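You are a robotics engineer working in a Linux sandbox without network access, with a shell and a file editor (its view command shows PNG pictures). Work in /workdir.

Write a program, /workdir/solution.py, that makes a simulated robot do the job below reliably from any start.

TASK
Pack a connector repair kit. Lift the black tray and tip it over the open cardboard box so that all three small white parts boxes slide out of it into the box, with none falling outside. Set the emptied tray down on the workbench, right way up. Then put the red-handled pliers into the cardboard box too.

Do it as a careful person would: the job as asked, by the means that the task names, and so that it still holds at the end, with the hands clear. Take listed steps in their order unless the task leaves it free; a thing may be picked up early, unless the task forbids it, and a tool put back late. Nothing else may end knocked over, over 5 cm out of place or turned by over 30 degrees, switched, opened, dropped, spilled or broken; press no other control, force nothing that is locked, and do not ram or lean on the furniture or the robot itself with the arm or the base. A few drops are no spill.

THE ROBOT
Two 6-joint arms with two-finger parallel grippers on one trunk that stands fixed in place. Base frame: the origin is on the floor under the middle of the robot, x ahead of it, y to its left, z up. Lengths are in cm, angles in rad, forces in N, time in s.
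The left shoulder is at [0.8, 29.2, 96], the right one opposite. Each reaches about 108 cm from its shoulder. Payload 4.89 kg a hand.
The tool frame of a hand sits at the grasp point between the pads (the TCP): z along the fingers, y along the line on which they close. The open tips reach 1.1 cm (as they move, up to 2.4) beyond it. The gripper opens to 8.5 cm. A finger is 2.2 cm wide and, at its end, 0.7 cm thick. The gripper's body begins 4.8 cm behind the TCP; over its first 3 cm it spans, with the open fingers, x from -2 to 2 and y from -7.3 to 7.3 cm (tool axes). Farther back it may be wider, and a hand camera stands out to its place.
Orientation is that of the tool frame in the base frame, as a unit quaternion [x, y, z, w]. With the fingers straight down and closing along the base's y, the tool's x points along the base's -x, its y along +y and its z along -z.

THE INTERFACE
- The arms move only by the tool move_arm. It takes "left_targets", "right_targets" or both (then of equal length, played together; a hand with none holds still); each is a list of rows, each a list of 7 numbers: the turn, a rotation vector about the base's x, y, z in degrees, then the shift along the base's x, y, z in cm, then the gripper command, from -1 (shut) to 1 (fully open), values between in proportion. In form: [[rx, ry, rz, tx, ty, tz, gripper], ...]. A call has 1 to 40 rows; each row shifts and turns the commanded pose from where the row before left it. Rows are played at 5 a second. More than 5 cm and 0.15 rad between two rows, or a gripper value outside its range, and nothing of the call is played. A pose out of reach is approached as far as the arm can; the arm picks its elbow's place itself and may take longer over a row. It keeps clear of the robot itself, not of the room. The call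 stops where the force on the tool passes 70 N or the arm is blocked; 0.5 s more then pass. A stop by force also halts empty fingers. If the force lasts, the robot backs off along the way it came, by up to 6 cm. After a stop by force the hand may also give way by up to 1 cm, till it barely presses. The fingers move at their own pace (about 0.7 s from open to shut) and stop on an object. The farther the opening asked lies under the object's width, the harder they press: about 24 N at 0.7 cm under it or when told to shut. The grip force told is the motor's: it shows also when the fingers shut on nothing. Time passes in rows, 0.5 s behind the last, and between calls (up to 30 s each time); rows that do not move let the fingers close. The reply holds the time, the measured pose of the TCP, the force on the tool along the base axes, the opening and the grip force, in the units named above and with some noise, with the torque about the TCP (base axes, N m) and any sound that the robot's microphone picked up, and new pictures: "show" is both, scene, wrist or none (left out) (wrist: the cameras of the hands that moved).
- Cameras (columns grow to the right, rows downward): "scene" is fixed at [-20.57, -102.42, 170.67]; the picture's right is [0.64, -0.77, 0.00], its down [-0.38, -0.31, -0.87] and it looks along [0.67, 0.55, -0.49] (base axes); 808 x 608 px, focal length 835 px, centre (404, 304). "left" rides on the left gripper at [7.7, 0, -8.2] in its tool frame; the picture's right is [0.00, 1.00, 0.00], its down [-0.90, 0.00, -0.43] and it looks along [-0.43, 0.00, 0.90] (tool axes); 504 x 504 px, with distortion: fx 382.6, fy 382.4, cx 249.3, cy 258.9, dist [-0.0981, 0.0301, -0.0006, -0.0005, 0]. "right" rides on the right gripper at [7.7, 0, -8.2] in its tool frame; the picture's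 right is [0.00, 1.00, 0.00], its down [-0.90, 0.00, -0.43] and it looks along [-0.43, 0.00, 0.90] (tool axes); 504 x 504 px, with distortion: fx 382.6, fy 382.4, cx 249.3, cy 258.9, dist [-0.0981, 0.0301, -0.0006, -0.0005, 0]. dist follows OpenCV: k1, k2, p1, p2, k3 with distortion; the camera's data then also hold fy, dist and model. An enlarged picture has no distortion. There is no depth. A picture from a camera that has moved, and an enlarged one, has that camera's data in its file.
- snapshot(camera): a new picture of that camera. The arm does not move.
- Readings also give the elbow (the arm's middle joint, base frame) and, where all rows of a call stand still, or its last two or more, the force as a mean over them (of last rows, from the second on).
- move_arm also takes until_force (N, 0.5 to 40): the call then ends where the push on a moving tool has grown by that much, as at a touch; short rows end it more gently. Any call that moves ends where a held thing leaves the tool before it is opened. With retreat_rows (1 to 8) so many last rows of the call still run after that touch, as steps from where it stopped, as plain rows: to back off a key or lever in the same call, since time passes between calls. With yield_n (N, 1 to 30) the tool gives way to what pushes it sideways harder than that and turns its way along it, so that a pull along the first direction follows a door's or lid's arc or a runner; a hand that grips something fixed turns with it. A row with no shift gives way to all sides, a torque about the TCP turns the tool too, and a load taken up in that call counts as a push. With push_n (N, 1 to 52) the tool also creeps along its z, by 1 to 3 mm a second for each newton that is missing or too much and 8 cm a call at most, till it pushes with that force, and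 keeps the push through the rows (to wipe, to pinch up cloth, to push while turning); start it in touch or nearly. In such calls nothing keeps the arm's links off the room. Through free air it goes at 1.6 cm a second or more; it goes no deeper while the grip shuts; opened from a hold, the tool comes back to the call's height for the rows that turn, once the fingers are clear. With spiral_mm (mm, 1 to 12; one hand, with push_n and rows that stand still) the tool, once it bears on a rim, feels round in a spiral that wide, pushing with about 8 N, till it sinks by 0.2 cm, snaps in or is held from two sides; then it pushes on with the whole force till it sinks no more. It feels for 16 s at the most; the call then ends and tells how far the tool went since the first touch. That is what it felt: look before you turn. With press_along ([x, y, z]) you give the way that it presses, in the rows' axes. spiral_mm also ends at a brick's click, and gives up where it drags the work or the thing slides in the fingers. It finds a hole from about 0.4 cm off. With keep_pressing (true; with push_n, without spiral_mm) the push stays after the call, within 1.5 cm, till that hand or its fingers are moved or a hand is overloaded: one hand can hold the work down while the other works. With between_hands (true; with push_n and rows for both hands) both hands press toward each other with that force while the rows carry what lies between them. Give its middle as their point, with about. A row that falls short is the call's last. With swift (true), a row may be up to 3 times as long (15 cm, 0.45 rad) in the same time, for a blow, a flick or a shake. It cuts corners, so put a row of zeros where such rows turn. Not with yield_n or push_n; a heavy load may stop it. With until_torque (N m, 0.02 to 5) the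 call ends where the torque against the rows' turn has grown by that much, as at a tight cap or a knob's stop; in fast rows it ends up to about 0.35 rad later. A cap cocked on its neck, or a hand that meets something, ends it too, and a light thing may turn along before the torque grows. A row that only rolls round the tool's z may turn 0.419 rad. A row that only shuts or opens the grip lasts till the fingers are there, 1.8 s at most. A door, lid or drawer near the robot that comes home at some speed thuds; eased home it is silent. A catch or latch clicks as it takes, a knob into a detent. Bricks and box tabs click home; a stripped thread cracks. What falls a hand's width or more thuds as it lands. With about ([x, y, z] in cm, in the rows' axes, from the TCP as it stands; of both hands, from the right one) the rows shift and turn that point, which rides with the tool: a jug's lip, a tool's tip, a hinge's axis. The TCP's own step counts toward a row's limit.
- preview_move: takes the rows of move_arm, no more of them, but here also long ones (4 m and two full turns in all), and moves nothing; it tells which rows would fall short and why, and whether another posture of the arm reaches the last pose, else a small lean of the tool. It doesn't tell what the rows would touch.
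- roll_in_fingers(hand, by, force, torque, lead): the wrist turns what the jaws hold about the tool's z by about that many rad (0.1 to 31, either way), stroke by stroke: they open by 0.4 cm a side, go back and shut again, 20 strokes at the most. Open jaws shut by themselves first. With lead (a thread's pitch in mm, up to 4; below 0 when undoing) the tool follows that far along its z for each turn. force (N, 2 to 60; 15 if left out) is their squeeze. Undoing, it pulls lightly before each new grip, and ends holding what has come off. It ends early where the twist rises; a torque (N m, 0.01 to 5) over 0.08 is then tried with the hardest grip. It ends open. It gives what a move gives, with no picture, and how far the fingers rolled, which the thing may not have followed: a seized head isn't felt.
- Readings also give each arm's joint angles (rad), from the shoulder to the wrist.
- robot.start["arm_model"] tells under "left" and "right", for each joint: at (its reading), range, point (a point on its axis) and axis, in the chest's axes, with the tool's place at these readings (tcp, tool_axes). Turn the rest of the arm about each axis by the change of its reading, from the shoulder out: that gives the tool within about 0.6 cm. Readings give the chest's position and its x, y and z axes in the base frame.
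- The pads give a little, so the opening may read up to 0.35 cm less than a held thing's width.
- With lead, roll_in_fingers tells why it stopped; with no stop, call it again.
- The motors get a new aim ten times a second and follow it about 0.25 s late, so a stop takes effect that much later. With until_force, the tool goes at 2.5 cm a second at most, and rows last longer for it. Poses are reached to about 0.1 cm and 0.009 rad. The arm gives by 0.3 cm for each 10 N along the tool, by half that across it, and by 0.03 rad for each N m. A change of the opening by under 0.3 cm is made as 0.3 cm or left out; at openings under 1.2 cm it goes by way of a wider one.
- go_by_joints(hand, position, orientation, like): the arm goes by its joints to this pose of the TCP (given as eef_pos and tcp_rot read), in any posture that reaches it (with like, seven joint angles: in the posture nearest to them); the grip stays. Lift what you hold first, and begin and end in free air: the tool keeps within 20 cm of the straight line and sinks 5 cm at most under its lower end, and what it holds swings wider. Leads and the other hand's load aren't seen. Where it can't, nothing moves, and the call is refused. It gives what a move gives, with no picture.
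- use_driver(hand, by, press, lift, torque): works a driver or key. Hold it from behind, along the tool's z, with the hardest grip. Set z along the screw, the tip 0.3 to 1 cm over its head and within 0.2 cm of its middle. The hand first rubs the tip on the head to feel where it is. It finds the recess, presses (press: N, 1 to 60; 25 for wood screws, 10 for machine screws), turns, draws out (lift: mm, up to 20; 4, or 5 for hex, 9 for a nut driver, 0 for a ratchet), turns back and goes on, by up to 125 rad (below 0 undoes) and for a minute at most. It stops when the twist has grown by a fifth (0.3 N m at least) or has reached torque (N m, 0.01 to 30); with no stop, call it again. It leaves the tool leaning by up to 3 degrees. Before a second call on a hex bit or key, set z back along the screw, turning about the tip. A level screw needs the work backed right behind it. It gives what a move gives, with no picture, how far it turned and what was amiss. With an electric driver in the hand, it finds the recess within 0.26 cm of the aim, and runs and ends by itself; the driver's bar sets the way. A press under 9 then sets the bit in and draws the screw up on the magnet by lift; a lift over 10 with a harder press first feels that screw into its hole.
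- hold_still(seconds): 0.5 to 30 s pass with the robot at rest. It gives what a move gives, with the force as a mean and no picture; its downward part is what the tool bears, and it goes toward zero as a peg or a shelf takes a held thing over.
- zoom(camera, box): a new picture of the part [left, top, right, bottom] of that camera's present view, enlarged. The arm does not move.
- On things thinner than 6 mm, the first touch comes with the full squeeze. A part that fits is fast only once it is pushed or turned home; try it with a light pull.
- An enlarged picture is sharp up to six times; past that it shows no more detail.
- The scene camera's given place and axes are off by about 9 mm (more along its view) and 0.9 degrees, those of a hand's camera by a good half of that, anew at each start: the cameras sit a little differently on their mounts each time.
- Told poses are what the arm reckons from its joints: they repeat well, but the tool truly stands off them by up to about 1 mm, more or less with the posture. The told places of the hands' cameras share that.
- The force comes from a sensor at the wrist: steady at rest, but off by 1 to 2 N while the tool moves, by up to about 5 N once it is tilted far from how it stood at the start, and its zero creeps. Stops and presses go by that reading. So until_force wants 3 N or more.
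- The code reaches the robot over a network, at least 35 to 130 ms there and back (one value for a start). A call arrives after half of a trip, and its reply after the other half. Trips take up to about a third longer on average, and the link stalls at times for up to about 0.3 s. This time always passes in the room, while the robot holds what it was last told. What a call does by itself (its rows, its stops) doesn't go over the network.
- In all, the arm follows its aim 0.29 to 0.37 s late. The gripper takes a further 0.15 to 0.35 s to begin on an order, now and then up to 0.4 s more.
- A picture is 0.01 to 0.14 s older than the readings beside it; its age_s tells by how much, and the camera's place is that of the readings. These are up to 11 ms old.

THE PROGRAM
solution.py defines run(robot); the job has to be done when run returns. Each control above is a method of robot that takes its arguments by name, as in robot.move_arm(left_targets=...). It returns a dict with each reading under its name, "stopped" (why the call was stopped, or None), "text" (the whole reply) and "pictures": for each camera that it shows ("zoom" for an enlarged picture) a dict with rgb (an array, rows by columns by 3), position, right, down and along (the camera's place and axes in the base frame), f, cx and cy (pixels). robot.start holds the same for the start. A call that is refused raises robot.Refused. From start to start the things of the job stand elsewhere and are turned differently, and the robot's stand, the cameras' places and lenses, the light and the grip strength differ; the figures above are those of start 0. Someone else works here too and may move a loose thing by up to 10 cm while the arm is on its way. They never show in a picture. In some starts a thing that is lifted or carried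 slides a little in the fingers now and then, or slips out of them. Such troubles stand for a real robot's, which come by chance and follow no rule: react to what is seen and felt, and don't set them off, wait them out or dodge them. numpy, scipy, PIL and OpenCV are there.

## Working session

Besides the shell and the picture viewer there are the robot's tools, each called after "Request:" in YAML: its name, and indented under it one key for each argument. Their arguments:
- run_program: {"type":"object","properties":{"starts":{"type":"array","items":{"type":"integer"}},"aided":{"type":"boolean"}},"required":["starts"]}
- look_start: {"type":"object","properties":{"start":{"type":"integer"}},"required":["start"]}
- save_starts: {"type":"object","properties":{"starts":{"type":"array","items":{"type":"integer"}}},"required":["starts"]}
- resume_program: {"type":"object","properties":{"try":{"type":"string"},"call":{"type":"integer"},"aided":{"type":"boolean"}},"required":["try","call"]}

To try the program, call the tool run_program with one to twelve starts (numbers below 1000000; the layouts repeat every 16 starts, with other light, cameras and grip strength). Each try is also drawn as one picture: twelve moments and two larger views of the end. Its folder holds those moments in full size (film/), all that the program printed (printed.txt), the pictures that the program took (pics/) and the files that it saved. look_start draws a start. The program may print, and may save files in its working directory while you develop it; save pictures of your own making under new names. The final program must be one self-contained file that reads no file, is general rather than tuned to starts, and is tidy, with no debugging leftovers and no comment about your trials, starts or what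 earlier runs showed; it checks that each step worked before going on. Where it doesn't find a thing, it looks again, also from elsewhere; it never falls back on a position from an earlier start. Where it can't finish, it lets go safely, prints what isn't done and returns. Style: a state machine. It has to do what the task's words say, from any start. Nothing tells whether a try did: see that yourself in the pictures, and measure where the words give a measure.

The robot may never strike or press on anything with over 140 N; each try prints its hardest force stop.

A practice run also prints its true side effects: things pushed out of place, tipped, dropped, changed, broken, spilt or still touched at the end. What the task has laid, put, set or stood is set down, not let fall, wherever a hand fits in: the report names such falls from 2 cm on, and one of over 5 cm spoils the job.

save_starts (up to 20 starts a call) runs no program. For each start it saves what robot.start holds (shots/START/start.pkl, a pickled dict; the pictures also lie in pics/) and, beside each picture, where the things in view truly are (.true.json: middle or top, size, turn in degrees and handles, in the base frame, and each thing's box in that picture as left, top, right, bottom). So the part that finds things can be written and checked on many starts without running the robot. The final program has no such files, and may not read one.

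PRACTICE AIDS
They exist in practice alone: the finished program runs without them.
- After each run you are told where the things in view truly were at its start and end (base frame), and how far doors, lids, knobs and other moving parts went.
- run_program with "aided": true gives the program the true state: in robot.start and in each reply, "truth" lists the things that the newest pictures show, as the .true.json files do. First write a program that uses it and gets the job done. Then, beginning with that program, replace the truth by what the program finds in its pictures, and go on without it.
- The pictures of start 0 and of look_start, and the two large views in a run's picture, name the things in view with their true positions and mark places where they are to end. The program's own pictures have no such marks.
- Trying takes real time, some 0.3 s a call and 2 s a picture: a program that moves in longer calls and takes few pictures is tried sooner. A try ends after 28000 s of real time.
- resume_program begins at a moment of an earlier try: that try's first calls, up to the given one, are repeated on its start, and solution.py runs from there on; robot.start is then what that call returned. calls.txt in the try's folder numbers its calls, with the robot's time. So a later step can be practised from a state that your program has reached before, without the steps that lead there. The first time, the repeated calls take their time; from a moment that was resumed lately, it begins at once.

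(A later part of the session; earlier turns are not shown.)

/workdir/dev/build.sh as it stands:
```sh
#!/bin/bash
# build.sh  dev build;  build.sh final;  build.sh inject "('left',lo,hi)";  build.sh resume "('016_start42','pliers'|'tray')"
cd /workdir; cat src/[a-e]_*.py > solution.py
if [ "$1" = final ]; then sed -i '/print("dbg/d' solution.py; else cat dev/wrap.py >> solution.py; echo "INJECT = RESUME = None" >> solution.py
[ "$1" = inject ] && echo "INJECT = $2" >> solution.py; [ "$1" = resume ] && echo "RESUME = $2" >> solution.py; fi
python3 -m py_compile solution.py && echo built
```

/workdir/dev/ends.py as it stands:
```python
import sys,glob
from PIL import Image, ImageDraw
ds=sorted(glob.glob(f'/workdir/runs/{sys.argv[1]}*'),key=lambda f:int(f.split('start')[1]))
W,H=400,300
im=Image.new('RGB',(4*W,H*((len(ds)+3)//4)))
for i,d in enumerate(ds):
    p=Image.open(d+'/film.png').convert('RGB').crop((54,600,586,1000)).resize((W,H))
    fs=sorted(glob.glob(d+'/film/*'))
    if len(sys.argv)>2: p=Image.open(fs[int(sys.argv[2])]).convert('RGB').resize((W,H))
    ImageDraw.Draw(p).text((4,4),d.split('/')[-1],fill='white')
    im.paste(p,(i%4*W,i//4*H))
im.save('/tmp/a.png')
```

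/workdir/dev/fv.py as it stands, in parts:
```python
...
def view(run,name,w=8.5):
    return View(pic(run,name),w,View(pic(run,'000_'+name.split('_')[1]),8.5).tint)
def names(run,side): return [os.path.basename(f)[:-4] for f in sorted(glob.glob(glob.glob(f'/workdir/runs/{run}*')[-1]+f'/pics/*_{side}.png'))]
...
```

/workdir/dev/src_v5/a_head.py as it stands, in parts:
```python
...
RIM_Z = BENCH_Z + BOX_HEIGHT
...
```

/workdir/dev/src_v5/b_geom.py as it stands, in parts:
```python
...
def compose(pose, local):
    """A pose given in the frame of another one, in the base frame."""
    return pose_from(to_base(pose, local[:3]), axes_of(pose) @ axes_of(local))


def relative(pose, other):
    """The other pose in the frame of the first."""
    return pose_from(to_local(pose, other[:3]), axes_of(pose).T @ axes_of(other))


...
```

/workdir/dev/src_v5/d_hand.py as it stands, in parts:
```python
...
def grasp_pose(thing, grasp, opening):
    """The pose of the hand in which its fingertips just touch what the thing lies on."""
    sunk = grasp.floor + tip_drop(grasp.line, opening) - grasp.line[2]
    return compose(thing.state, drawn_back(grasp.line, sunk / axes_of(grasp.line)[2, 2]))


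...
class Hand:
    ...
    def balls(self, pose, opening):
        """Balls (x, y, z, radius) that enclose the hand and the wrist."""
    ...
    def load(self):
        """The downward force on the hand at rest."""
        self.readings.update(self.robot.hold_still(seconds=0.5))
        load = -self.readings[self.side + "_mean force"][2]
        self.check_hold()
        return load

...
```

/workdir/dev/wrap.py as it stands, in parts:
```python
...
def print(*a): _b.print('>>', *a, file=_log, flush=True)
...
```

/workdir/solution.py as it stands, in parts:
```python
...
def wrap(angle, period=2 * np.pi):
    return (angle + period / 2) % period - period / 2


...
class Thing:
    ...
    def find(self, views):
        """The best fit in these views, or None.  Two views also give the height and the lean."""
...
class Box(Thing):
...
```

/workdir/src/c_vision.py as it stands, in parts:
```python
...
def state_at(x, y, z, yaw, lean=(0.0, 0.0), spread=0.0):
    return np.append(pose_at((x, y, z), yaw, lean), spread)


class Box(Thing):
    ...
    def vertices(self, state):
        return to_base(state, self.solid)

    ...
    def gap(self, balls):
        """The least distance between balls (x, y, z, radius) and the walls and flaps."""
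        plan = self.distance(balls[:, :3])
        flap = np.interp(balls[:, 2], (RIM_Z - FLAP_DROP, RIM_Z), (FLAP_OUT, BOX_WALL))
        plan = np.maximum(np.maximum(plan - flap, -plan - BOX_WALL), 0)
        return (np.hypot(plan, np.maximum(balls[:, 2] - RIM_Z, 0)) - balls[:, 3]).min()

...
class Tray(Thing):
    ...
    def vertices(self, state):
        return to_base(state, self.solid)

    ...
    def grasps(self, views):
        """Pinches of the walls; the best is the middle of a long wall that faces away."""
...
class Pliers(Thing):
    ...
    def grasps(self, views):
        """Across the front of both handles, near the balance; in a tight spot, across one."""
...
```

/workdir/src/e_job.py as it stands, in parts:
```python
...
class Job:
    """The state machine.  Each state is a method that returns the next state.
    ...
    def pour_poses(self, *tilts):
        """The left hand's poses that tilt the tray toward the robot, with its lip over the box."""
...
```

Request:
run_program:
  starts: [248,249,250,251,252,253,254,255,256,257,258,259]

```text
start 248: the program ran to its end; ended at 157 s after 92 calls; force stops 0; side effects: none; picture: runs/037_start248/film.png
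truly, at the start (base frame, cm): black tray middle [77.0, 30.0, 76.5], turned -90.0 degrees; open cardboard box middle [78.7, -5.2, 83.0], turned -90.0 degrees; parts box middle [77.0, 36.5, 77.1], turned 0.0 degrees; parts box middle [77.0, 30.0, 77.1], turned 0.0 degrees; parts box middle [77.0, 23.5, 77.1], turned 0.0 degrees; workbench top [77.5, -27.0, 75.0], turned -90.0 degrees; pliers middle [80.6, -49.1, 75.8], turned 159.0 degrees
truly, at the end (base frame, cm): black tray middle [76.4, 30.8, 76.5], turned -90.0 degrees; open cardboard box middle [78.7, -4.9, 83.0], turned -90.0 degrees; parts box middle [78.3, 3.9, 77.3], turned 171.0 degrees; parts box middle [76.3, -4.0, 77.3], turned 179.0 degrees; parts box middle [74.7, -9.7, 77.3], turned 177.0 degrees; workbench top [77.5, -27.0, 75.0], turned -90.0 degrees; pliers middle [77.1, -5.1, 79.9], turned 75.0 degrees
truly, parts that move: water spray bottle trigger turns from 0 (shut) to 20 (open) degrees: -0 at the start, -0 to -0 on the way, -0 at the end; ferrule polisher power switch turns from 0 (shut) to 48 (open) degrees: -0 at the start, -0 to -0 on the way, -0 at the end; ferrule polisher start button slides from 0 (shut) to 3 (open) mm: -0 at the start, -0 to -0 on the way, -0 at the end; temperature controller heat dial turns from 0 (shut) to 240 (open) degrees: 80 at the start, 80 to 80 on the way, 80 at the end; temperature controller heater switch turns from 0 (shut) to 48 (open) degrees: -0 at the start, -0 to -0 on the way, -0 at the end; temperature controller power switch turns from 0 (shut) to 48 (open) degrees: -0 at the start, -0 to -0 on the way, -0 at the end; ferrule polisher time dial turns from 0 (shut) to 160 (open) degrees: 0 at the start, 0 to 0 on the way, 0 at the end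; polisher platen turns from 0 (shut) to 360 (open) degrees: -0 at the start, -0 to -0 on the way, -0 at the end
grip_tray: the tray slipped out of the fingers
Done.

start 249: the program ran to its end; ended at 151 s after 81 calls; force stops 0; side effects: none; picture: runs/037_start249/film.png
truly, at the start (base frame, cm): black tray middle [77.0, 30.0, 76.5], turned -90.0 degrees; open cardboard box middle [78.7, -5.2, 83.0], turned -90.0 degrees; parts box middle [77.0, 36.5, 77.1], turned 0.0 degrees; parts box middle [77.0, 30.0, 77.1], turned 0.0 degrees; parts box middle [77.0, 23.5, 77.1], turned 0.0 degrees; workbench top [77.5, -27.0, 75.0], turned -90.0 degrees; pliers middle [79.8, -45.6, 75.8], turned -111.0 degrees
truly, at the end (base frame, cm): black tray middle [77.3, 29.9, 76.5], turned -90.0 degrees; open cardboard box middle [78.7, -5.2, 83.0], turned -90.0 degrees; parts box middle [77.2, 1.3, 77.3], turned -177.0 degrees; parts box middle [76.9, -5.1, 77.3], turned -180.0 degrees; parts box middle [77.0, -11.7, 77.3], turned -179.0 degrees; workbench top [77.5, -27.0, 75.0], turned -90.0 degrees; pliers middle [76.8, -5.2, 79.9], turned -90.0 degrees
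truly, parts that move: water spray bottle trigger turns from 0 (shut) to 20 (open) degrees: -0 at the start, -0 to -0 on the way, -0 at the end; ferrule polisher power switch turns from 0 (shut) to 48 (open) degrees: -0 at the start, -0 to -0 on the way, -0 at the end; ferrule polisher start button slides from 0 (shut) to 3 (open) mm: -0 at the start, -0 to -0 on the way, -0 at the end; ferrule polisher time dial turns from 0 (shut) to 160 (open) degrees: 0 at the start, 0 to 0 on the way, 0 at the end; temperature controller heat dial turns from 0 (shut) to 240 (open) degrees: 80 at the start, 80 to 80 on the way, 80 at the end; temperature controller heater switch turns from 0 (shut) to 48 (open) degrees: -0 at the start, -0 to -0 on the way, -0 at the end; temperature controller power switch turns from 0 (shut) to 48 (open) degrees: -0 at the start, -0 to -0 on the way, -0 at the end; polisher platen turns from 0 (shut) to 360 (open) degrees: -0 at the start, -0 to -0 on the way, -0 at the end
grip_pliers: a close look did not show the pliers in the same place
Done.

start 250: the program ran to its end; ended at 152 s after 93 calls; force stops 0; side effects: none; picture: runs/037_start250/film.png
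truly, at the start (base frame, cm): black tray middle [72.0, 30.0, 76.5], turned -90.0 degrees; open cardboard box middle [73.7, -5.2, 83.0], turned -90.0 degrees; parts box middle [72.0, 36.5, 77.1], turned 0.0 degrees; parts box middle [72.0, 30.0, 77.1], turned 0.0 degrees; parts box middle [72.0, 23.5, 77.1], turned 0.0 degrees; workbench top [72.5, -27.0, 75.0], turned -90.0 degrees; pliers middle [72.7, -30.9, 75.8], turned -4.0 degrees
truly, at the end (base frame, cm): black tray middle [72.7, 29.8, 76.5], turned -90.0 degrees; open cardboard box middle [73.5, -5.3, 83.0], turned -90.0 degrees; parts box middle [71.8, -1.0, 77.3], turned -176.0 degrees; parts box middle [72.9, -6.7, 77.3], turned -174.0 degrees; parts box middle [70.6, -12.7, 77.3], turned 176.0 degrees; workbench top [72.5, -27.0, 75.0], turned -90.0 degrees; pliers middle [73.0, -6.5, 79.9], turned -89.0 degrees
truly, parts that move: water spray bottle trigger turns from 0 (shut) to 20 (open) degrees: -0 at the start, -0 to -0 on the way, -0 at the end; ferrule polisher power switch turns from 0 (shut) to 48 (open) degrees: -0 at the start, -0 to -0 on the way, -0 at the end; ferrule polisher start button slides from 0 (shut) to 3 (open) mm: -0 at the start, -0 to -0 on the way, -0 at the end; ferrule polisher time dial turns from 0 (shut) to 160 (open) degrees: 0 at the start, 0 to 0 on the way, 0 at the end; temperature controller heat dial turns from 0 (shut) to 240 (open) degrees: 80 at the start, 80 to 80 on the way, 80 at the end; temperature controller heater switch turns from 0 (shut) to 48 (open) degrees: -0 at the start, -0 to -0 on the way, -0 at the end; temperature controller power switch turns from 0 (shut) to 48 (open) degrees: -0 at the start, -0 to -0 on the way, -0 at the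 end; polisher platen turns from 0 (shut) to 360 (open) degrees: -0 at the start, -0 to -0 on the way, -0 at the end
lay_pliers: the pliers slipped out of the fingers
Done.

start 251: the program ran to its end; ended at 144 s after 84 calls; force stops 0; side effects: none; picture: runs/037_start251/film.png
truly, at the start (base frame, cm): black tray middle [82.0, 25.0, 76.5], turned -90.0 degrees; open cardboard box middle [83.7, -10.2, 83.0], turned -90.0 degrees; parts box middle [82.0, 31.5, 77.1], turned 0.0 degrees; parts box middle [82.0, 25.0, 77.1], turned 0.0 degrees; parts box middle [82.0, 18.5, 77.1], turned 0.0 degrees; workbench top [82.5, -32.0, 75.0], turned -90.0 degrees; pliers middle [75.5, -33.4, 75.8], turned -28.0 degrees
truly, at the end (base frame, cm): black tray middle [82.8, 24.9, 76.5], turned -89.0 degrees; open cardboard box middle [83.3, -10.3, 83.0], turned -91.0 degrees; parts box middle [82.7, -6.6, 77.3], turned -169.0 degrees; parts box middle [83.6, -13.0, 77.3], turned -161.0 degrees; parts box middle [86.5, -19.6, 79.3], turned -98.0 degrees; workbench top [82.5, -32.0, 75.0], turned -90.0 degrees; pliers middle [83.6, -9.6, 79.9], turned 80.0 degrees
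truly, parts that move: ferrule polisher power switch turns from 0 (shut) to 48 (open) degrees: -0 at the start, -0 to -0 on the way, -0 at the end; temperature controller heat dial turns from 0 (shut) to 240 (open) degrees: 80 at the start, 80 to 80 on the way, 80 at the end; ferrule polisher start button slides from 0 (shut) to 3 (open) mm: -0 at the start, -0 to -0 on the way, -0 at the end; temperature controller heater switch turns from 0 (shut) to 48 (open) degrees: -0 at the start, -0 to -0 on the way, -0 at the end; temperature controller power switch turns from 0 (shut) to 48 (open) degrees: -0 at the start, -0 to -0 on the way, -0 at the end; ferrule polisher time dial turns from 0 (shut) to 160 (open) degrees: 0 at the start, 0 to 0 on the way, 0 at the end; water spray bottle trigger turns from 0 (shut) to 20 (open) degrees: -0 at the start, -0 to -0 on the way, -0 at the end; ultrasonic bath power switch turns from 0 (shut) to 48 (open) degrees: -0 at the start, -0 to -0 on the way, -0 at the end
grip_pliers: a close look did not show the pliers in the same place
Done.

start 252: the program ran to its end; ended at 240 s after 146 calls; force stops 0; side effects: none; picture: runs/037_start252/film.png
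truly, at the start (base frame, cm): black tray middle [82.0, 25.0, 76.5], turned -90.0 degrees; open cardboard box middle [83.7, -10.2, 83.0], turned -90.0 degrees; parts box middle [82.0, 31.5, 77.1], turned 0.0 degrees; parts box middle [82.0, 25.0, 77.1], turned 0.0 degrees; parts box middle [82.0, 18.5, 77.1], turned 0.0 degrees; workbench top [82.5, -32.0, 75.0], turned -90.0 degrees; pliers middle [83.8, -61.8, 75.8], turned 171.0 degrees
truly, at the end (base frame, cm): black tray middle [81.4, 25.1, 76.5], turned -90.0 degrees; open cardboard box middle [82.9, -10.2, 83.0], turned -90.0 degrees; parts box middle [82.0, -3.4, 77.3], turned -177.0 degrees; parts box middle [81.2, -9.9, 77.3], turned -179.0 degrees; parts box middle [80.9, -16.8, 77.3], turned 177.0 degrees; workbench top [82.5, -32.0, 75.0], turned -90.0 degrees; pliers middle [80.2, -10.1, 79.9], turned 90.0 degrees
truly, parts that move: ferrule polisher power switch turns from 0 (shut) to 48 (open) degrees: -0 at the start, -0 to -0 on the way, -0 at the end; ferrule polisher start button slides from 0 (shut) to 3 (open) mm: -0 at the start, -0 to -0 on the way, -0 at the end; temperature controller heat dial turns from 0 (shut) to 240 (open) degrees: 80 at the start, 80 to 80 on the way, 80 at the end; temperature controller heater switch turns from 0 (shut) to 48 (open) degrees: -0 at the start, -0 to -0 on the way, -0 at the end; temperature controller power switch turns from 0 (shut) to 48 (open) degrees: -0 at the start, -0 to -0 on the way, -0 at the end; ferrule polisher time dial turns from 0 (shut) to 160 (open) degrees: 0 at the start, 0 to 0 on the way, 0 at the end; polisher platen turns from 0 (shut) to 360 (open) degrees: -0 at the start, -0 to -0 on the way, -0 at the end; water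 spray bottle trigger turns from 0 (shut) to 20 (open) degrees: -0 at the start, -0 to -0 on the way, -0 at the end
set_tray_down: the tray slipped out of the fingers
lay_pliers: the pliers slipped out of the fingers
lay_pliers: the pliers slipped out of the fingers
grip_pliers: the pliers slipped out of the fingers
Done.

start 253: the program ran to its end; ended at 144 s after 84 calls; force stops 0; side effects: none; picture: runs/037_start253/film.png
truly, at the start (base frame, cm): black tray middle [72.0, 35.0, 76.5], turned -90.0 degrees; open cardboard box middle [73.7, -0.2, 83.0], turned -90.0 degrees; parts box middle [72.0, 41.5, 77.1], turned 0.0 degrees; parts box middle [72.0, 35.0, 77.1], turned 0.0 degrees; parts box middle [72.0, 28.5, 77.1], turned 0.0 degrees; workbench top [72.5, -22.0, 75.0], turned -90.0 degrees; pliers middle [80.9, -46.5, 75.8], turned 98.0 degrees
truly, at the end (base frame, cm): black tray middle [72.4, 34.9, 76.5], turned -90.0 degrees; open cardboard box middle [73.6, -0.1, 83.0], turned -90.0 degrees; parts box middle [71.3, 6.9, 77.3], turned -176.0 degrees; parts box middle [72.3, 1.0, 77.3], turned 179.0 degrees; parts box middle [72.3, -6.1, 77.3], turned 164.0 degrees; workbench top [72.5, -22.0, 75.0], turned -90.0 degrees; pliers middle [73.6, -1.6, 79.9], turned 93.0 degrees
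truly, parts that move: water spray bottle trigger turns from 0 (shut) to 20 (open) degrees: -0 at the start, -0 to -0 on the way, -0 at the end; ferrule polisher power switch turns from 0 (shut) to 48 (open) degrees: -0 at the start, -0 to -0 on the way, -0 at the end; ferrule polisher start button slides from 0 (shut) to 3 (open) mm: -0 at the start, -0 to -0 on the way, -0 at the end; ferrule polisher time dial turns from 0 (shut) to 160 (open) degrees: 0 at the start, 0 to 0 on the way, 0 at the end; temperature controller heat dial turns from 0 (shut) to 240 (open) degrees: 80 at the start, 80 to 80 on the way, 80 at the end; temperature controller heater switch turns from 0 (shut) to 48 (open) degrees: -0 at the start, -0 to -0 on the way, -0 at the end; temperature controller power switch turns from 0 (shut) to 48 (open) degrees: -0 at the start, -0 to -0 on the way, -0 at the end; polisher platen turns from 0 (shut) to 360 (open) degrees: -0 at the start, -0 to -0 on the way, -0 at the end
grip_pliers: a close look did not show the pliers in the same place
Done.

start 254: the program ran to its end; ended at 127 s after 74 calls; force stops 0; side effects: none; picture: runs/037_start254/film.png
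truly, at the start (base frame, cm): black tray middle [72.0, 30.0, 76.5], turned -90.0 degrees; open cardboard box middle [73.7, -5.2, 83.0], turned -90.0 degrees; parts box middle [72.0, 36.5, 77.1], turned 0.0 degrees; parts box middle [72.0, 30.0, 77.1], turned 0.0 degrees; parts box middle [72.0, 23.5, 77.1], turned 0.0 degrees; workbench top [72.5, -27.0, 75.0], turned -90.0 degrees; pliers middle [67.7, -55.4, 75.8], turned -58.0 degrees
truly, at the end (base frame, cm): black tray middle [71.5, 31.5, 76.5], turned -91.0 degrees; open cardboard box middle [73.8, -5.2, 83.0], turned -90.0 degrees; parts box middle [72.3, -0.5, 77.3], turned -176.0 degrees; parts box middle [71.5, -6.4, 77.3], turned 179.0 degrees; parts box middle [71.8, -12.1, 77.3], turned 180.0 degrees; workbench top [72.5, -27.0, 75.0], turned -90.0 degrees; pliers middle [71.9, -7.4, 79.9], turned -92.0 degrees
truly, parts that move: water spray bottle trigger turns from 0 (shut) to 20 (open) degrees: -0 at the start, -0 to -0 on the way, -0 at the end; ferrule polisher power switch turns from 0 (shut) to 48 (open) degrees: -0 at the start, -0 to -0 on the way, -0 at the end; ferrule polisher start button slides from 0 (shut) to 3 (open) mm: -0 at the start, -0 to -0 on the way, -0 at the end; temperature controller heat dial turns from 0 (shut) to 240 (open) degrees: 80 at the start, 80 to 80 on the way, 80 at the end; temperature controller heater switch turns from 0 (shut) to 48 (open) degrees: -0 at the start, -0 to -0 on the way, -0 at the end; temperature controller power switch turns from 0 (shut) to 48 (open) degrees: -0 at the start, -0 to -0 on the way, -0 at the end; ferrule polisher time dial turns from 0 (shut) to 160 (open) degrees: 0 at the start, 0 to 0 on the way, 0 at the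 end; polisher platen turns from 0 (shut) to 360 (open) degrees: -0 at the start, -0 to -0 on the way, -0 at the end
Done.

start 255: the program ran to its end; ended at 141 s after 81 calls; force stops 0; side effects: none; picture: runs/037_start255/film.png
truly, at the start (base frame, cm): black tray middle [72.0, 30.0, 76.5], turned -90.0 degrees; open cardboard box middle [73.7, -5.2, 83.0], turned -90.0 degrees; parts box middle [72.0, 36.5, 77.1], turned 0.0 degrees; parts box middle [72.0, 30.0, 77.1], turned 0.0 degrees; parts box middle [72.0, 23.5, 77.1], turned 0.0 degrees; workbench top [72.5, -27.0, 75.0], turned -90.0 degrees; pliers middle [70.3, -31.0, 75.8], turned 117.0 degrees
truly, at the end (base frame, cm): black tray middle [71.9, 29.9, 76.5], turned -90.0 degrees; open cardboard box middle [72.2, -4.6, 83.0], turned -89.0 degrees; parts box middle [71.6, 3.3, 77.3], turned 155.0 degrees; parts box middle [72.2, -4.8, 77.3], turned -179.0 degrees; parts box middle [70.2, -10.6, 77.3], turned 177.0 degrees; workbench top [72.5, -27.0, 75.0], turned -90.0 degrees; pliers middle [72.6, -4.4, 79.9], turned 88.0 degrees
truly, parts that move: water spray bottle trigger turns from 0 (shut) to 20 (open) degrees: -0 at the start, -0 to -0 on the way, -0 at the end; ferrule polisher power switch turns from 0 (shut) to 48 (open) degrees: -0 at the start, -0 to -0 on the way, -0 at the end; ferrule polisher start button slides from 0 (shut) to 3 (open) mm: -0 at the start, -0 to -0 on the way, -0 at the end; ferrule polisher time dial turns from 0 (shut) to 160 (open) degrees: 0 at the start, 0 to 0 on the way, 0 at the end; temperature controller heat dial turns from 0 (shut) to 240 (open) degrees: 80 at the start, 80 to 80 on the way, 80 at the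 end; temperature controller heater switch turns from 0 (shut) to 48 (open) degrees: -0 at the start, -0 to -0 on the way, -0 at the end; temperature controller power switch turns from 0 (shut) to 48 (open) degrees: -0 at the start, -0 to -0 on the way, -0 at the end; polisher platen turns from 0 (shut) to 360 (open) degrees: -0 at the start, -0 to -0 on the way, -0 at the end
grip_pliers: a close look did not show the pliers in the same place
Done.

start 256: the program ran to its end; ended at 147 s after 81 calls; force stops 0; side effects: none; picture: runs/037_start256/film.png
truly, at the start (base frame, cm): black tray middle [77.0, 30.0, 76.5], turned -90.0 degrees; open cardboard box middle [78.7, -5.2, 83.0], turned -90.0 degrees; parts box middle [77.0, 36.5, 77.1], turned 0.0 degrees; parts box middle [77.0, 30.0, 77.1], turned 0.0 degrees; parts box middle [77.0, 23.5, 77.1], turned 0.0 degrees; workbench top [77.5, -27.0, 75.0], turned -90.0 degrees; pliers middle [82.4, -56.9, 75.8], turned -135.0 degrees
truly, at the end (base frame, cm): black tray middle [77.2, 29.9, 76.5], turned -90.0 degrees; open cardboard box middle [77.0, -5.0, 83.0], turned -90.0 degrees; parts box middle [80.4, -1.8, 77.3], turned -88.0 degrees; parts box middle [77.6, -9.2, 77.3], turned -173.0 degrees; parts box middle [77.6, -14.8, 77.3], turned -175.0 degrees; workbench top [77.5, -27.0, 75.0], turned -90.0 degrees; pliers middle [78.9, -6.0, 79.9], turned 75.0 degrees
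truly, parts that move: ferrule polisher power switch turns from 0 (shut) to 48 (open) degrees: -0 at the start, -0 to -0 on the way, -0 at the end; ferrule polisher start button slides from 0 (shut) to 3 (open) mm: -0 at the start, -0 to -0 on the way, -0 at the end; ferrule polisher time dial turns from 0 (shut) to 160 (open) degrees: 0 at the start, 0 to 0 on the way, 0 at the end; temperature controller heat dial turns from 0 (shut) to 240 (open) degrees: 80 at the start, 80 to 80 on the way, 80 at the end; temperature controller heater switch turns from 0 (shut) to 48 (open) degrees: -0 at the start, -0 to -0 on the way, -0 at the end; temperature controller power switch turns from 0 (shut) to 48 (open) degrees: -0 at the start, -0 to -0 on the way, -0 at the end; polisher platen turns from 0 (shut) to 360 (open) degrees: -0 at the start, -0 to -0 on the way, -0 at the end; water spray bottle trigger turns from 0 (shut) to 20 (open) degrees: -0 at the start, -0 to -0 on the way, -0 at the end
lay_pliers: the pliers would not lie flat there
Done.

start 257: the program ran to its end; ended at 184 s after 109 calls; force stops 0; side effects: none; picture: runs/037_start257/film.png
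truly, at the start (base frame, cm): black tray middle [82.0, 30.0, 76.5], turned -90.0 degrees; open cardboard box middle [83.7, -5.2, 83.0], turned -90.0 degrees; parts box middle [82.0, 36.5, 77.1], turned 0.0 degrees; parts box middle [82.0, 30.0, 77.1], turned 0.0 degrees; parts box middle [82.0, 23.5, 77.1], turned 0.0 degrees; workbench top [82.5, -27.0, 75.0], turned -90.0 degrees; pliers middle [81.9, -31.7, 75.8], turned 74.0 degrees
truly, at the end (base frame, cm): black tray middle [81.8, 29.6, 76.5], turned -90.0 degrees; open cardboard box middle [83.9, -5.2, 83.0], turned -90.0 degrees; parts box middle [83.4, 1.0, 77.3], turned -179.0 degrees; parts box middle [84.0, -6.2, 77.3], turned 174.0 degrees; parts box middle [83.9, -12.2, 77.3], turned 178.0 degrees; workbench top [82.5, -27.0, 75.0], turned -90.0 degrees; pliers middle [84.4, -5.6, 79.9], turned 89.0 degrees
truly, parts that move: ferrule polisher power switch turns from 0 (shut) to 48 (open) degrees: -0 at the start, -0 to -0 on the way, -0 at the end; ferrule polisher start button slides from 0 (shut) to 3 (open) mm: -0 at the start, -0 to -0 on the way, -0 at the end; temperature controller heat dial turns from 0 (shut) to 240 (open) degrees: 80 at the start, 80 to 80 on the way, 80 at the end; temperature controller heater switch turns from 0 (shut) to 48 (open) degrees: -0 at the start, -0 to -0 on the way, -0 at the end; temperature controller power switch turns from 0 (shut) to 48 (open) degrees: -0 at the start, -0 to -0 on the way, -0 at the end; ferrule polisher time dial turns from 0 (shut) to 160 (open) degrees: 0 at the start, 0 to 0 on the way, 0 at the end; polisher platen turns from 0 (shut) to 360 (open) degrees: -0 at the start, -0 to -0 on the way, -0 at the end; water spray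 bottle trigger turns from 0 (shut) to 20 (open) degrees: -0 at the start, -0 to -0 on the way, -0 at the end
carry_tray: the tray slipped out of the fingers
grip_pliers: the pliers slipped out of the fingers
Done.

start 258: the program ran to its end; ended at 132 s after 74 calls; force stops 0; side effects: none; picture: runs/037_start258/film.png
truly, at the start (base frame, cm): black tray middle [77.0, 25.0, 76.5], turned -90.0 degrees; open cardboard box middle [78.7, -10.2, 83.0], turned -90.0 degrees; parts box middle [77.0, 31.5, 77.1], turned 0.0 degrees; parts box middle [77.0, 25.0, 77.1], turned 0.0 degrees; parts box middle [77.0, 18.5, 77.1], turned 0.0 degrees; workbench top [77.5, -32.0, 75.0], turned -90.0 degrees; pliers middle [81.4, -54.5, 75.8], turned 65.0 degrees
truly, at the end (base frame, cm): black tray middle [76.4, 25.0, 76.5], turned -90.0 degrees; open cardboard box middle [78.6, -10.3, 83.0], turned -90.0 degrees; parts box middle [77.3, -5.6, 77.3], turned -149.0 degrees; parts box middle [76.5, -12.5, 77.3], turned -173.0 degrees; parts box middle [76.4, -19.2, 77.3], turned -159.0 degrees; workbench top [77.5, -32.0, 75.0], turned -90.0 degrees; pliers middle [76.8, -11.1, 79.9], turned 88.0 degrees
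truly, parts that move: water spray bottle trigger turns from 0 (shut) to 20 (open) degrees: -0 at the start, -0 to -0 on the way, -0 at the end; ferrule polisher power switch turns from 0 (shut) to 48 (open) degrees: -0 at the start, -0 to -0 on the way, -0 at the end; ferrule polisher start button slides from 0 (shut) to 3 (open) mm: -0 at the start, -0 to -0 on the way, -0 at the end; temperature controller heat dial turns from 0 (shut) to 240 (open) degrees: 80 at the start, 80 to 80 on the way, 80 at the end; temperature controller heater switch turns from 0 (shut) to 48 (open) degrees: -0 at the start, -0 to -0 on the way, -0 at the end; temperature controller power switch turns from 0 (shut) to 48 (open) degrees: -0 at the start, -0 to -0 on the way, -0 at the end; ferrule polisher time dial turns from 0 (shut) to 160 (open) degrees: 0 at the start, 0 to 0 on the way, 0 at the end; ultrasonic bath power switch turns from 0 (shut) to 48 (open) degrees: -0 at the start, -0 to -0 on the way, -0 at the end
Done.

start 259: the program ran to its end; ended at 136 s after 75 calls; force stops 0; side effects: none; picture: runs/037_start259/film.png
truly, at the start (base frame, cm): black tray middle [77.0, 30.0, 76.5], turned -90.0 degrees; open cardboard box middle [78.7, -5.2, 83.0], turned -90.0 degrees; parts box middle [77.0, 36.5, 77.1], turned 0.0 degrees; parts box middle [77.0, 30.0, 77.1], turned 0.0 degrees; parts box middle [77.0, 23.5, 77.1], turned 0.0 degrees; workbench top [77.5, -27.0, 75.0], turned -90.0 degrees; pliers middle [68.0, -52.0, 75.8], turned 114.0 degrees
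truly, at the end (base frame, cm): black tray middle [77.2, 29.7, 76.5], turned -91.0 degrees; open cardboard box middle [78.7, -5.2, 83.0], turned -90.0 degrees; parts box middle [77.1, -0.7, 77.3], turned 175.0 degrees; parts box middle [76.1, -6.3, 77.3], turned 174.0 degrees; parts box middle [74.7, -11.7, 77.3], turned 174.0 degrees; workbench top [77.5, -27.0, 75.0], turned -90.0 degrees; pliers middle [76.8, -6.8, 79.9], turned 75.0 degrees
truly, parts that move: ferrule polisher power switch turns from 0 (shut) to 48 (open) degrees: -0 at the start, -0 to -0 on the way, -0 at the end; ferrule polisher start button slides from 0 (shut) to 3 (open) mm: -0 at the start, -0 to -0 on the way, -0 at the end; ferrule polisher time dial turns from 0 (shut) to 160 (open) degrees: 0 at the start, 0 to 0 on the way, 0 at the end; temperature controller heat dial turns from 0 (shut) to 240 (open) degrees: 80 at the start, 80 to 80 on the way, 80 at the end; temperature controller heater switch turns from 0 (shut) to 48 (open) degrees: -0 at the start, -0 to -0 on the way, -0 at the end; temperature controller power switch turns from 0 (shut) to 48 (open) degrees: -0 at the start, -0 to -0 on the way, -0 at the end; polisher platen turns from 0 (shut) to 360 (open) degrees: -0 at the start, -0 to -0 on the way, -0 at the end; water spray bottle trigger turns from 0 (shut) to 20 (open) degrees: -0 at the start, -0 to -0 on the way, -0 at the end
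Done.
```

```bash
cd /workdir; cp -r src dev/src_v6; cp solution.py dev/solution_v6.py; python3 dev/ends.py 037 11; cd dev; cat > boxtrack.py <<'E'
from fv import *
for run in sys.argv[1:]:
    print(run)
    for side in ('right','left'):
        for n in names(run,side)[1:]:
            v=view(run,n); f=Box().find([v])
            if f and f.support>0.55 and f.seen>0.5: print('  ',n,np.round(v.eye),np.round(f.state[:2],1),round(np.degrees(wrap(f.state[5],np.pi)),1),round(f.support,2),round(f.seen,2))
E
python3 boxtrack.py 037_start255 037_start256
```

```text
037_start255
   003_right [ 56.  -8. 134.] [74.3 -4.5] 89.9 0.88 1.0
   006_right [ 64. -11. 132.] [74.2 -4.7] -89.9 0.87 1.0
   008_right [ 57.  -4. 132.] [74.3 -4.5] 90.0 0.96 1.0
   011_right [ 62. -41. 130.] [73.5 -4.4] 89.9 0.93 1.0
   022_right [ 62. -41. 130.] [73.5 -4.4] 90.0 0.93 1.0
   033_right [ 62. -41. 130.] [73.5 -4.4] -89.9 0.81 1.0
   051_right [ 64. -11. 132.] [72.7 -4.3] -89.0 0.88 1.0
   053_right [ 57.  -4. 132.] [72.8 -3.9] -89.1 0.94 1.0
   058_right [ 56. -40. 134.] [72.5 -3.5] -88.9 0.9 0.51
   097_right [ 67. -11. 116.] [72.9 -3.9] -89.0 0.95 0.84
   099_right [ 66.   0. 116.] [72.7 -4. ] -89.0 0.98 0.83
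   013_left [ 56.  30. 134.] [73.5 -5.7] 89.0 0.88 0.52
   056_left [ 61.  32. 130.] [71.9 -5.2] -89.3 0.9 1.0
   076_left [ 61.  32. 130.] [71.9 -5.2] -89.2 0.9 1.0
   087_left [ 61.  32. 130.] [71.9 -5.2] -89.4 0.81 1.0
037_start256
   003_right [ 56.  -8. 134.] [78.9 -4.5] -89.9 0.88 1.0
   006_right [ 65. -13. 132.] [78.8 -4.8] -89.7 0.94 1.0
   008_right [ 58.  -6. 132.] [78.9 -4.6] -89.8 0.93 1.0
   010_right [ 67. -41. 130.] [78.5 -4.7] -89.8 0.94 1.0
   021_right [ 67. -40. 130.] [78.5 -4.7] -89.8 0.94 1.0
   033_right [ 67. -40. 130.] [78.5 -4.6] -89.6 0.79 1.0
   050_right [ 65. -13. 132.] [77.1 -4.6] -90.0 0.87 1.0
   053_right [ 58.  -6. 132.] [77.2 -4.4] 89.8 0.92 1.0
   058_right [ 56. -40. 134.] [77.1 -3.7] -89.8 0.97 0.54
   099_right [ 67.  -4. 116.] [77.1 -4.5] 89.9 0.97 0.86
   055_left [ 65.  31. 130.] [77.5 -5.4] 88.9 0.91 1.0
   066_left [ 65.  31. 130.] [77.5 -5.4] 89.1 0.9 1.0
   078_left [ 65.  31. 130.] [77.5 -5.4] 88.9 0.85 1.0
   087_left [ 65.  31. 130.] [77.5 -5.4] 88.9 0.85 1.0
```

View /tmp/a.png

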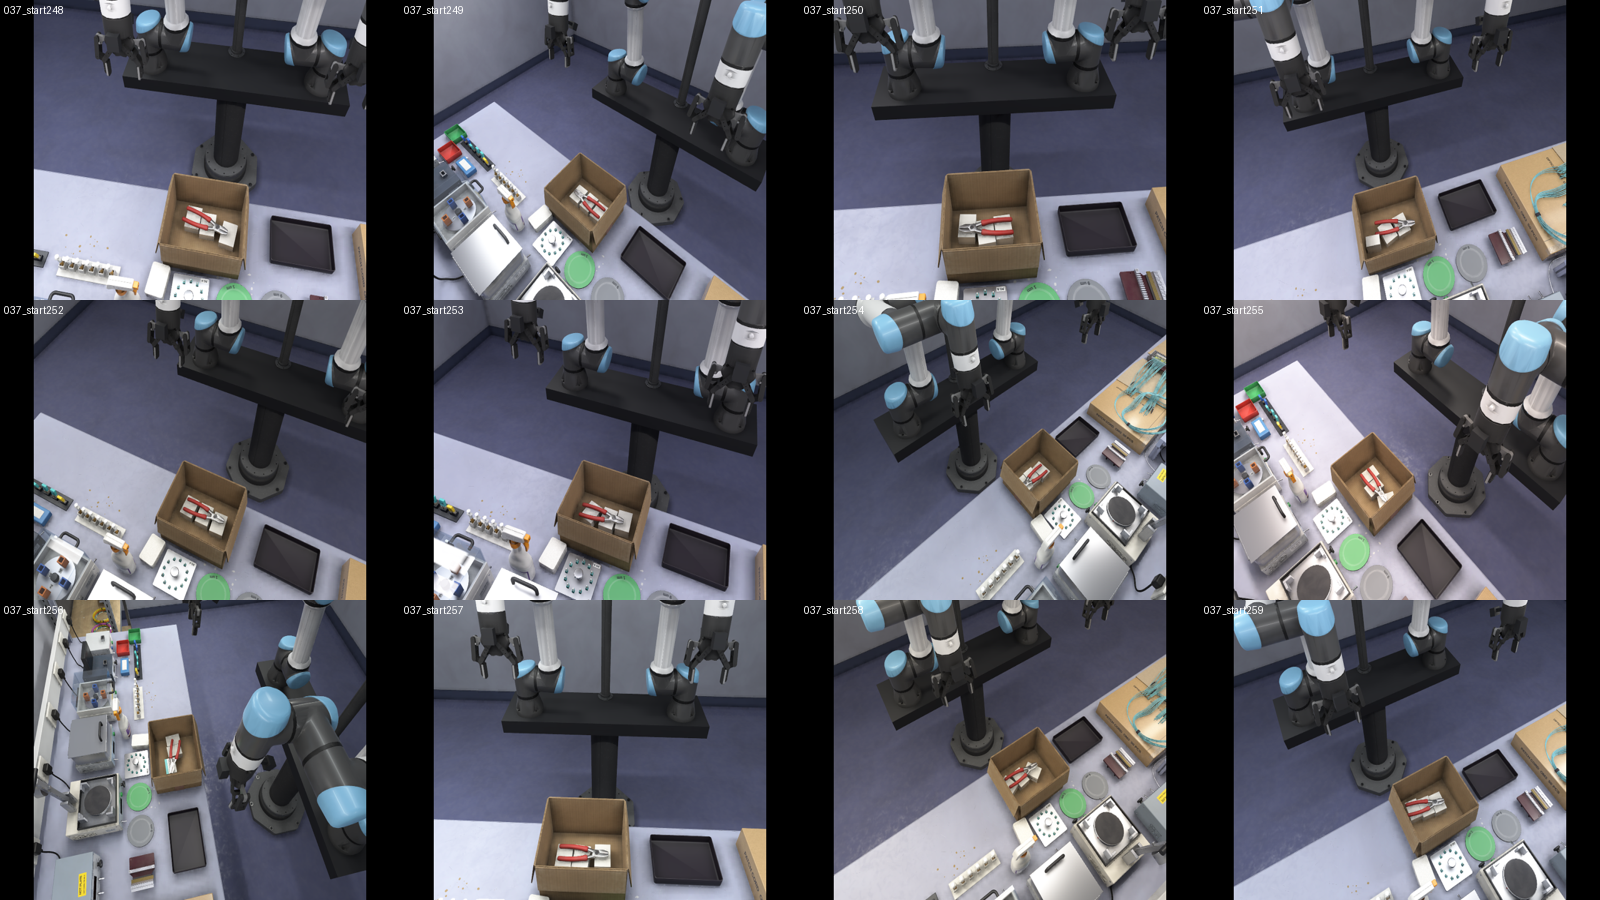

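```bash
cd /workdir && sed -n 24,40p runs/037_start256/calls.txt | tr '\n' ';'; cat > solution.py <<'E'
def run(robot):
    s = robot.start
    print(s.get("left_eef_pos"), s.get("left_wrist_force"), s.get("stopped"), s.get("heard"))
    r = robot.snapshot(camera="right")
    robot.snapshot(camera="scene")
    print([(t["name"], t["centre"], t["yaw"], t["tilt"]) for t in r["truth"] if "box" in t["name"]])
E
grep -h -A6 "tip_tray" runs/016_start3[6-9]/log.txt | grep -v "black tray" | cut -c1-260 | head -40
```

```text
24 32.3 s move_arm;25 33.4 s hold_still;26 41.7 s move_arm;27 41.8 s snapshot;28 45.8 s move_arm;29 48.4 s move_arm;30 53.9 s move_arm;31 57.1 s move_arm;32 58.6 s move_arm;33 60.2 s move_arm;34 62.3 s move_arm;35 66.0 s move_arm;36 66.0 s snapshot;37 67.6 s move_arm;38 67.6 s snapshot;39 70.8 s move_arm;40 70.9 s snapshot;28 move<tip_tray t=48.1 l [70.77, -5.2, 118.38] F[4.1, -1.1, -8.4] T[0.05, -1.12, 0.15] w0.28  HEARD thud
      open cardboard box ([73.6, -5.2, 83.0], -90.0, 0)
      parts [([73.4, 2.8, 77.3], 180), ([71.3, -3.7, 77.3], 180), ([71.4, -9.8, 77.3], 180)]
29 move<tip_tray t=50.9 l [79.52, -5.21, 113.98] F[2.5, -1.2, -4.6] T[0.1, -0.3, 0.15] w0.28 
30 move<carry<set_tray_down t=56.4 l [79.25, 29.45, 83.03] F[0.3, -0.1, -1.2] T[-0.04, -0.05, 0.0] w0.28 
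31 feel<lower<set_tray_down t=59.7 l [79.33, 29.44, 78.0] F[-0.4, -0.4, 0.6] T[-0.01, -0.14, 0.01] w0.28 STOP stopped in row 14 (left hand): the force on the tool changed by as much as was asked; the commanded pose now l
32 open_to<let_go<set_tray_down t=61.3 l [79.26, 29.45, 78.01] F[-0.37, -0.27, -0.26] T[0.03, -0.02, 0.0] w2.28 
--
28 move<tip_tray t=44.9 l [75.03, -10.36, 118.39] F[0.0, -1.3, 3.6] T[-0.15, 0.74, 0.29] w0.28  HEARD thud, thud
      parts [([77.1, -3.4, 77.3], 180), ([75.6, -9.8, 77.3], 180), ([77.7, -16.5, 77.3], 180)]
29 move<tip_tray t=47.6 l [83.88, -10.37, 114.0] F[-0.7, -0.2, 2.0] T[-0.02, 0.43, 0.17] w0.28 
30 move<carry<set_tray_down t=52.8 l [84.1, 24.85, 83.03] F[0.0, 0.0, -1.3] T[-0.01, -0.1, 0.0] w0.28 
31 feel<lower<set_tray_down t=55.6 l [84.15, 24.84, 78.88] F[0.4, -0.2, 0.5] T[0.16, 0.0, 0.01] w0.28 STOP stopped in row 11 (left hand): the force on the tool changed by as much as was asked; the commanded pose now l
32 feel<lower<set_tray_down t=56.8 l [84.16, 24.84, 78.88] F[0.5, 0.3, 0.6] T[0.04, -0.03, 0.0] w0.28 STOP stopped in row 3 (left hand): the force on the tool changed by as much as was asked; the commanded pose now li
--
62 move<tip_tray t=99.8 l [70.21, -0.3, 118.41] F[-2.4, 0.9, 0.6] T[0.09, 0.4, -0.2] w0.29  HEARD thud
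      open cardboard box ([73.8, 0.0, 83.0], -90.0, 0)
      parts [([71.7, 5.4, 77.3], 180), ([73.2, -1.3, 77.3], 180), ([71.2, -8.6, 77.3], 180)]
63 move<tip_tray t=102.5 l [79.01, -0.34, 113.85] F[-2.0, -0.3, 0.3] T[0.02, 0.03, 0.01] w0.29 
64 move<carry<set_tray_down t=107.9 l [78.94, 35.17, 82.95] F[-0.1, -0.2, -0.4] T[0.03, -0.09, 0.0] w0.29 
65 feel<lower<set_tray_down t=111.0 l [78.99, 35.21, 78.46] F[0.3, -0.3, 1.2] T[-0.25, 0.0, -0.04] w0.29 STOP stopped in row 13 (left hand): the force on the tool changed by as much as was asked; the commanded pose now l
66 feel<lower<set_tray_down t=112.2 l [78.88, 35.15, 78.41] F[0.0, -0.4, 1.3] T[-0.24, 0.1, -0.05] w0.29 STOP stopped in row 3 (left hand): the force on the tool changed by as much as was asked; the commanded pose now li
--
28 move<tip_tray t=47.9 l [69.83, -5.0, 118.44] F[-2.0, 1.5, -6.5] T[0.04, -0.48, -0.16] w0.28  HEARD thud
      open cardboard box ([73.7, -5.3, 83.0], -90.0, 0)
      parts [([71.6, -1.0, 77.3], 180), ([70.9, -7.5, 77.3], 180), ([72.0, -15.1, 77.3], 180)]
29 move<tip_tray t=50.6 l [78.49, -5.01, 113.81] F[-1.2, -0.4, -2.9] T[-0.03, -0.33, 0.0] w0.28 
30 move<carry<set_tray_down t=55.7 l [79.38, 29.75, 82.92] F[0.3, 0.4, 0.5] T[-0.06, 0.05, 0.01] w0.0 STOP stopped in row 23 (left hand): the held thing left the tool; the commanded pose is now the measured one HEARD thud
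31 check_hold<move<carry<set_tray_down t=56.8 l [79.37, 29.74, 82.94] F[-0.07, 0.08, 0.66] T[-0.02, 0.01, 0.0] w0.0 t=56.8 r [65.34, -30.79, 126.69] F[0.41, -0.52, -0.15] T[0.08, 0.04, 0.01] w8.53 
32 open_to<check_hold<move<carry<set_tray_down t=58.3 l [79.37, 29.74, 82.94] F[-0.04, 0.03, 0.61] T[-0.02, -0.03, 0.0] w2.0 
>> set_tray_down: the tray slipped out of the fingers
```

Request:
resume_program:
  try: "037_start256"
  call: 28
  aided: true

```text
start 256: the program ran to its end; ended at 46 s after 2 calls; force stops 0; side effects: black tray tipped; black tray is still touched; picture: runs/038_start256/film.png
truly, at the start (base frame, cm): black tray middle [77.0, 30.0, 76.5], turned -90.0 degrees; open cardboard box middle [78.7, -5.2, 83.0], turned -90.0 degrees; parts box middle [77.0, 36.5, 77.1], turned 0.0 degrees; parts box middle [77.0, 30.0, 77.1], turned 0.0 degrees; parts box middle [77.0, 23.5, 77.1], turned 0.0 degrees; workbench top [77.5, -27.0, 75.0], turned -90.0 degrees; pliers middle [82.4, -56.9, 75.8], turned -135.0 degrees
truly, at the end (base frame, cm): black tray middle [79.6, -4.9, 112.5], turned -90.0 degrees; open cardboard box middle [77.0, -5.0, 83.0], turned -90.0 degrees; parts box middle [80.1, -3.5, 79.3], turned -81.0 degrees; parts box middle [77.6, -9.2, 77.3], turned -173.0 degrees; parts box middle [77.6, -14.8, 77.3], turned -175.0 degrees; pliers middle [82.4, -56.9, 75.8], turned -135.0 degrees; water spray bottle trigger middle [103.5, -22.4, 93.0], turned to -0.0 degrees (shut 0.0, open 20.0)
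truly, parts that move: ferrule polisher power switch turns from 0 (shut) to 48 (open) degrees: -0 at the start, -0 to -0 on the way, -0 at the end; ferrule polisher start button slides from 0 (shut) to 3 (open) mm: -0 at the start, -0 to -0 on the way, -0 at the end; ferrule polisher time dial turns from 0 (shut) to 160 (open) degrees: 0 at the start, 0 to 0 on the way, 0 at the end; temperature controller heat dial turns from 0 (shut) to 240 (open) degrees: 80 at the start, 80 to 80 on the way, 80 at the end; temperature controller heater switch turns from 0 (shut) to 48 (open) degrees: -0 at the start, -0 to -0 on the way, -0 at the end; temperature controller power switch turns from 0 (shut) to 48 (open) degrees: -0 at the start, -0 to -0 on the way, -0 at the end; water spray bottle trigger turns from 0 (shut) to 20 (open) degrees: -0 at the start, -0 to -0 on the way, -0 at the end
[74.77, -4.71, 118.33] [0.9, -8.4, 0.4] None thud
[('open cardboard box', [77.0, -5.0, 83.0], -90.0, 0), ('parts box', [80.1, -3.5, 79.3], -81.0, 40), ('parts box', [77.6, -9.2, 77.3], -173.0, 180), ('parts box', [77.6, -14.8, 77.3], -175.0, 180)]
```

```bash
cd /workdir && dev/build.sh final; cd dev; cat > gap.py <<'E'
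from fv import *
import pickle
st=pickle.load(open('/workdir/shots/0/start.pkl','rb'))
class R: start=st; Refused=Exception
j=Job(R)
for bx,by in ((73.7,-5.2),(78.7,-5.2),(83.7,-10.2),(73.7,-0.2)):
    j.box.state=state_at(bx,by,75,np.pi/2)
    j.tray.state=state_at(bx-1.7,30,75,-np.pi/2)
    g=[g for g in j.tray.grasps([view('037_start256','000_left')]) if g.is_firm]
    g=min(g,key=lambda g:g.cost)
    h=j.left; h.held=j.tray; h.hold=relative(j.tray.state,grasp_pose(j.tray,g,0.3))
    out=[]
    for t in (40,65,88,100,108,113,118):
        p=j.pour_poses(t)[0]; tp=compose(p,relative(h.hold,np.zeros(6)))
        out.append((t,round(float(j.box.gap(h.balls(p,0.3))),1),round(float(j.tray.vertices(np.append(tp,0))[:,2].min()-RIM_Z),1)))
    print(bx,by,out)
E
python3 gap.py; ls ../runs/038_start256/pics
```

```text
built
73.7 -5.2 [(40, 15.3, 6.1), (65, 19.1, 8.5), (88, 11.2, 10.9), (100, 6.3, 11.0), (108, 3.0, 11.0), (113, 2.6, 12.7), (118, 2.3, 14.3)]
78.7 -5.2 [(40, 15.3, 6.1), (65, 19.1, 8.5), (88, 11.3, 10.9), (100, 6.4, 11.0), (108, 3.1, 11.0), (113, 2.7, 12.7), (118, 2.3, 14.3)]
83.7 -10.2 [(40, 16.1, 6.1), (65, 18.9, 8.5), (88, 11.1, 10.9), (100, 6.2, 11.0), (108, 3.0, 11.0), (113, 2.7, 12.7), (118, 2.4, 14.3)]
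73.7 -0.2 [(40, 15.3, 6.1), (65, 19.1, 8.5), (88, 11.4, 10.9), (100, 6.5, 11.0), (108, 3.2, 11.0), (113, 2.7, 12.7), (118, 2.3, 14.3)]
036_right.json
036_right.png
037_scene.json
037_scene.png
```

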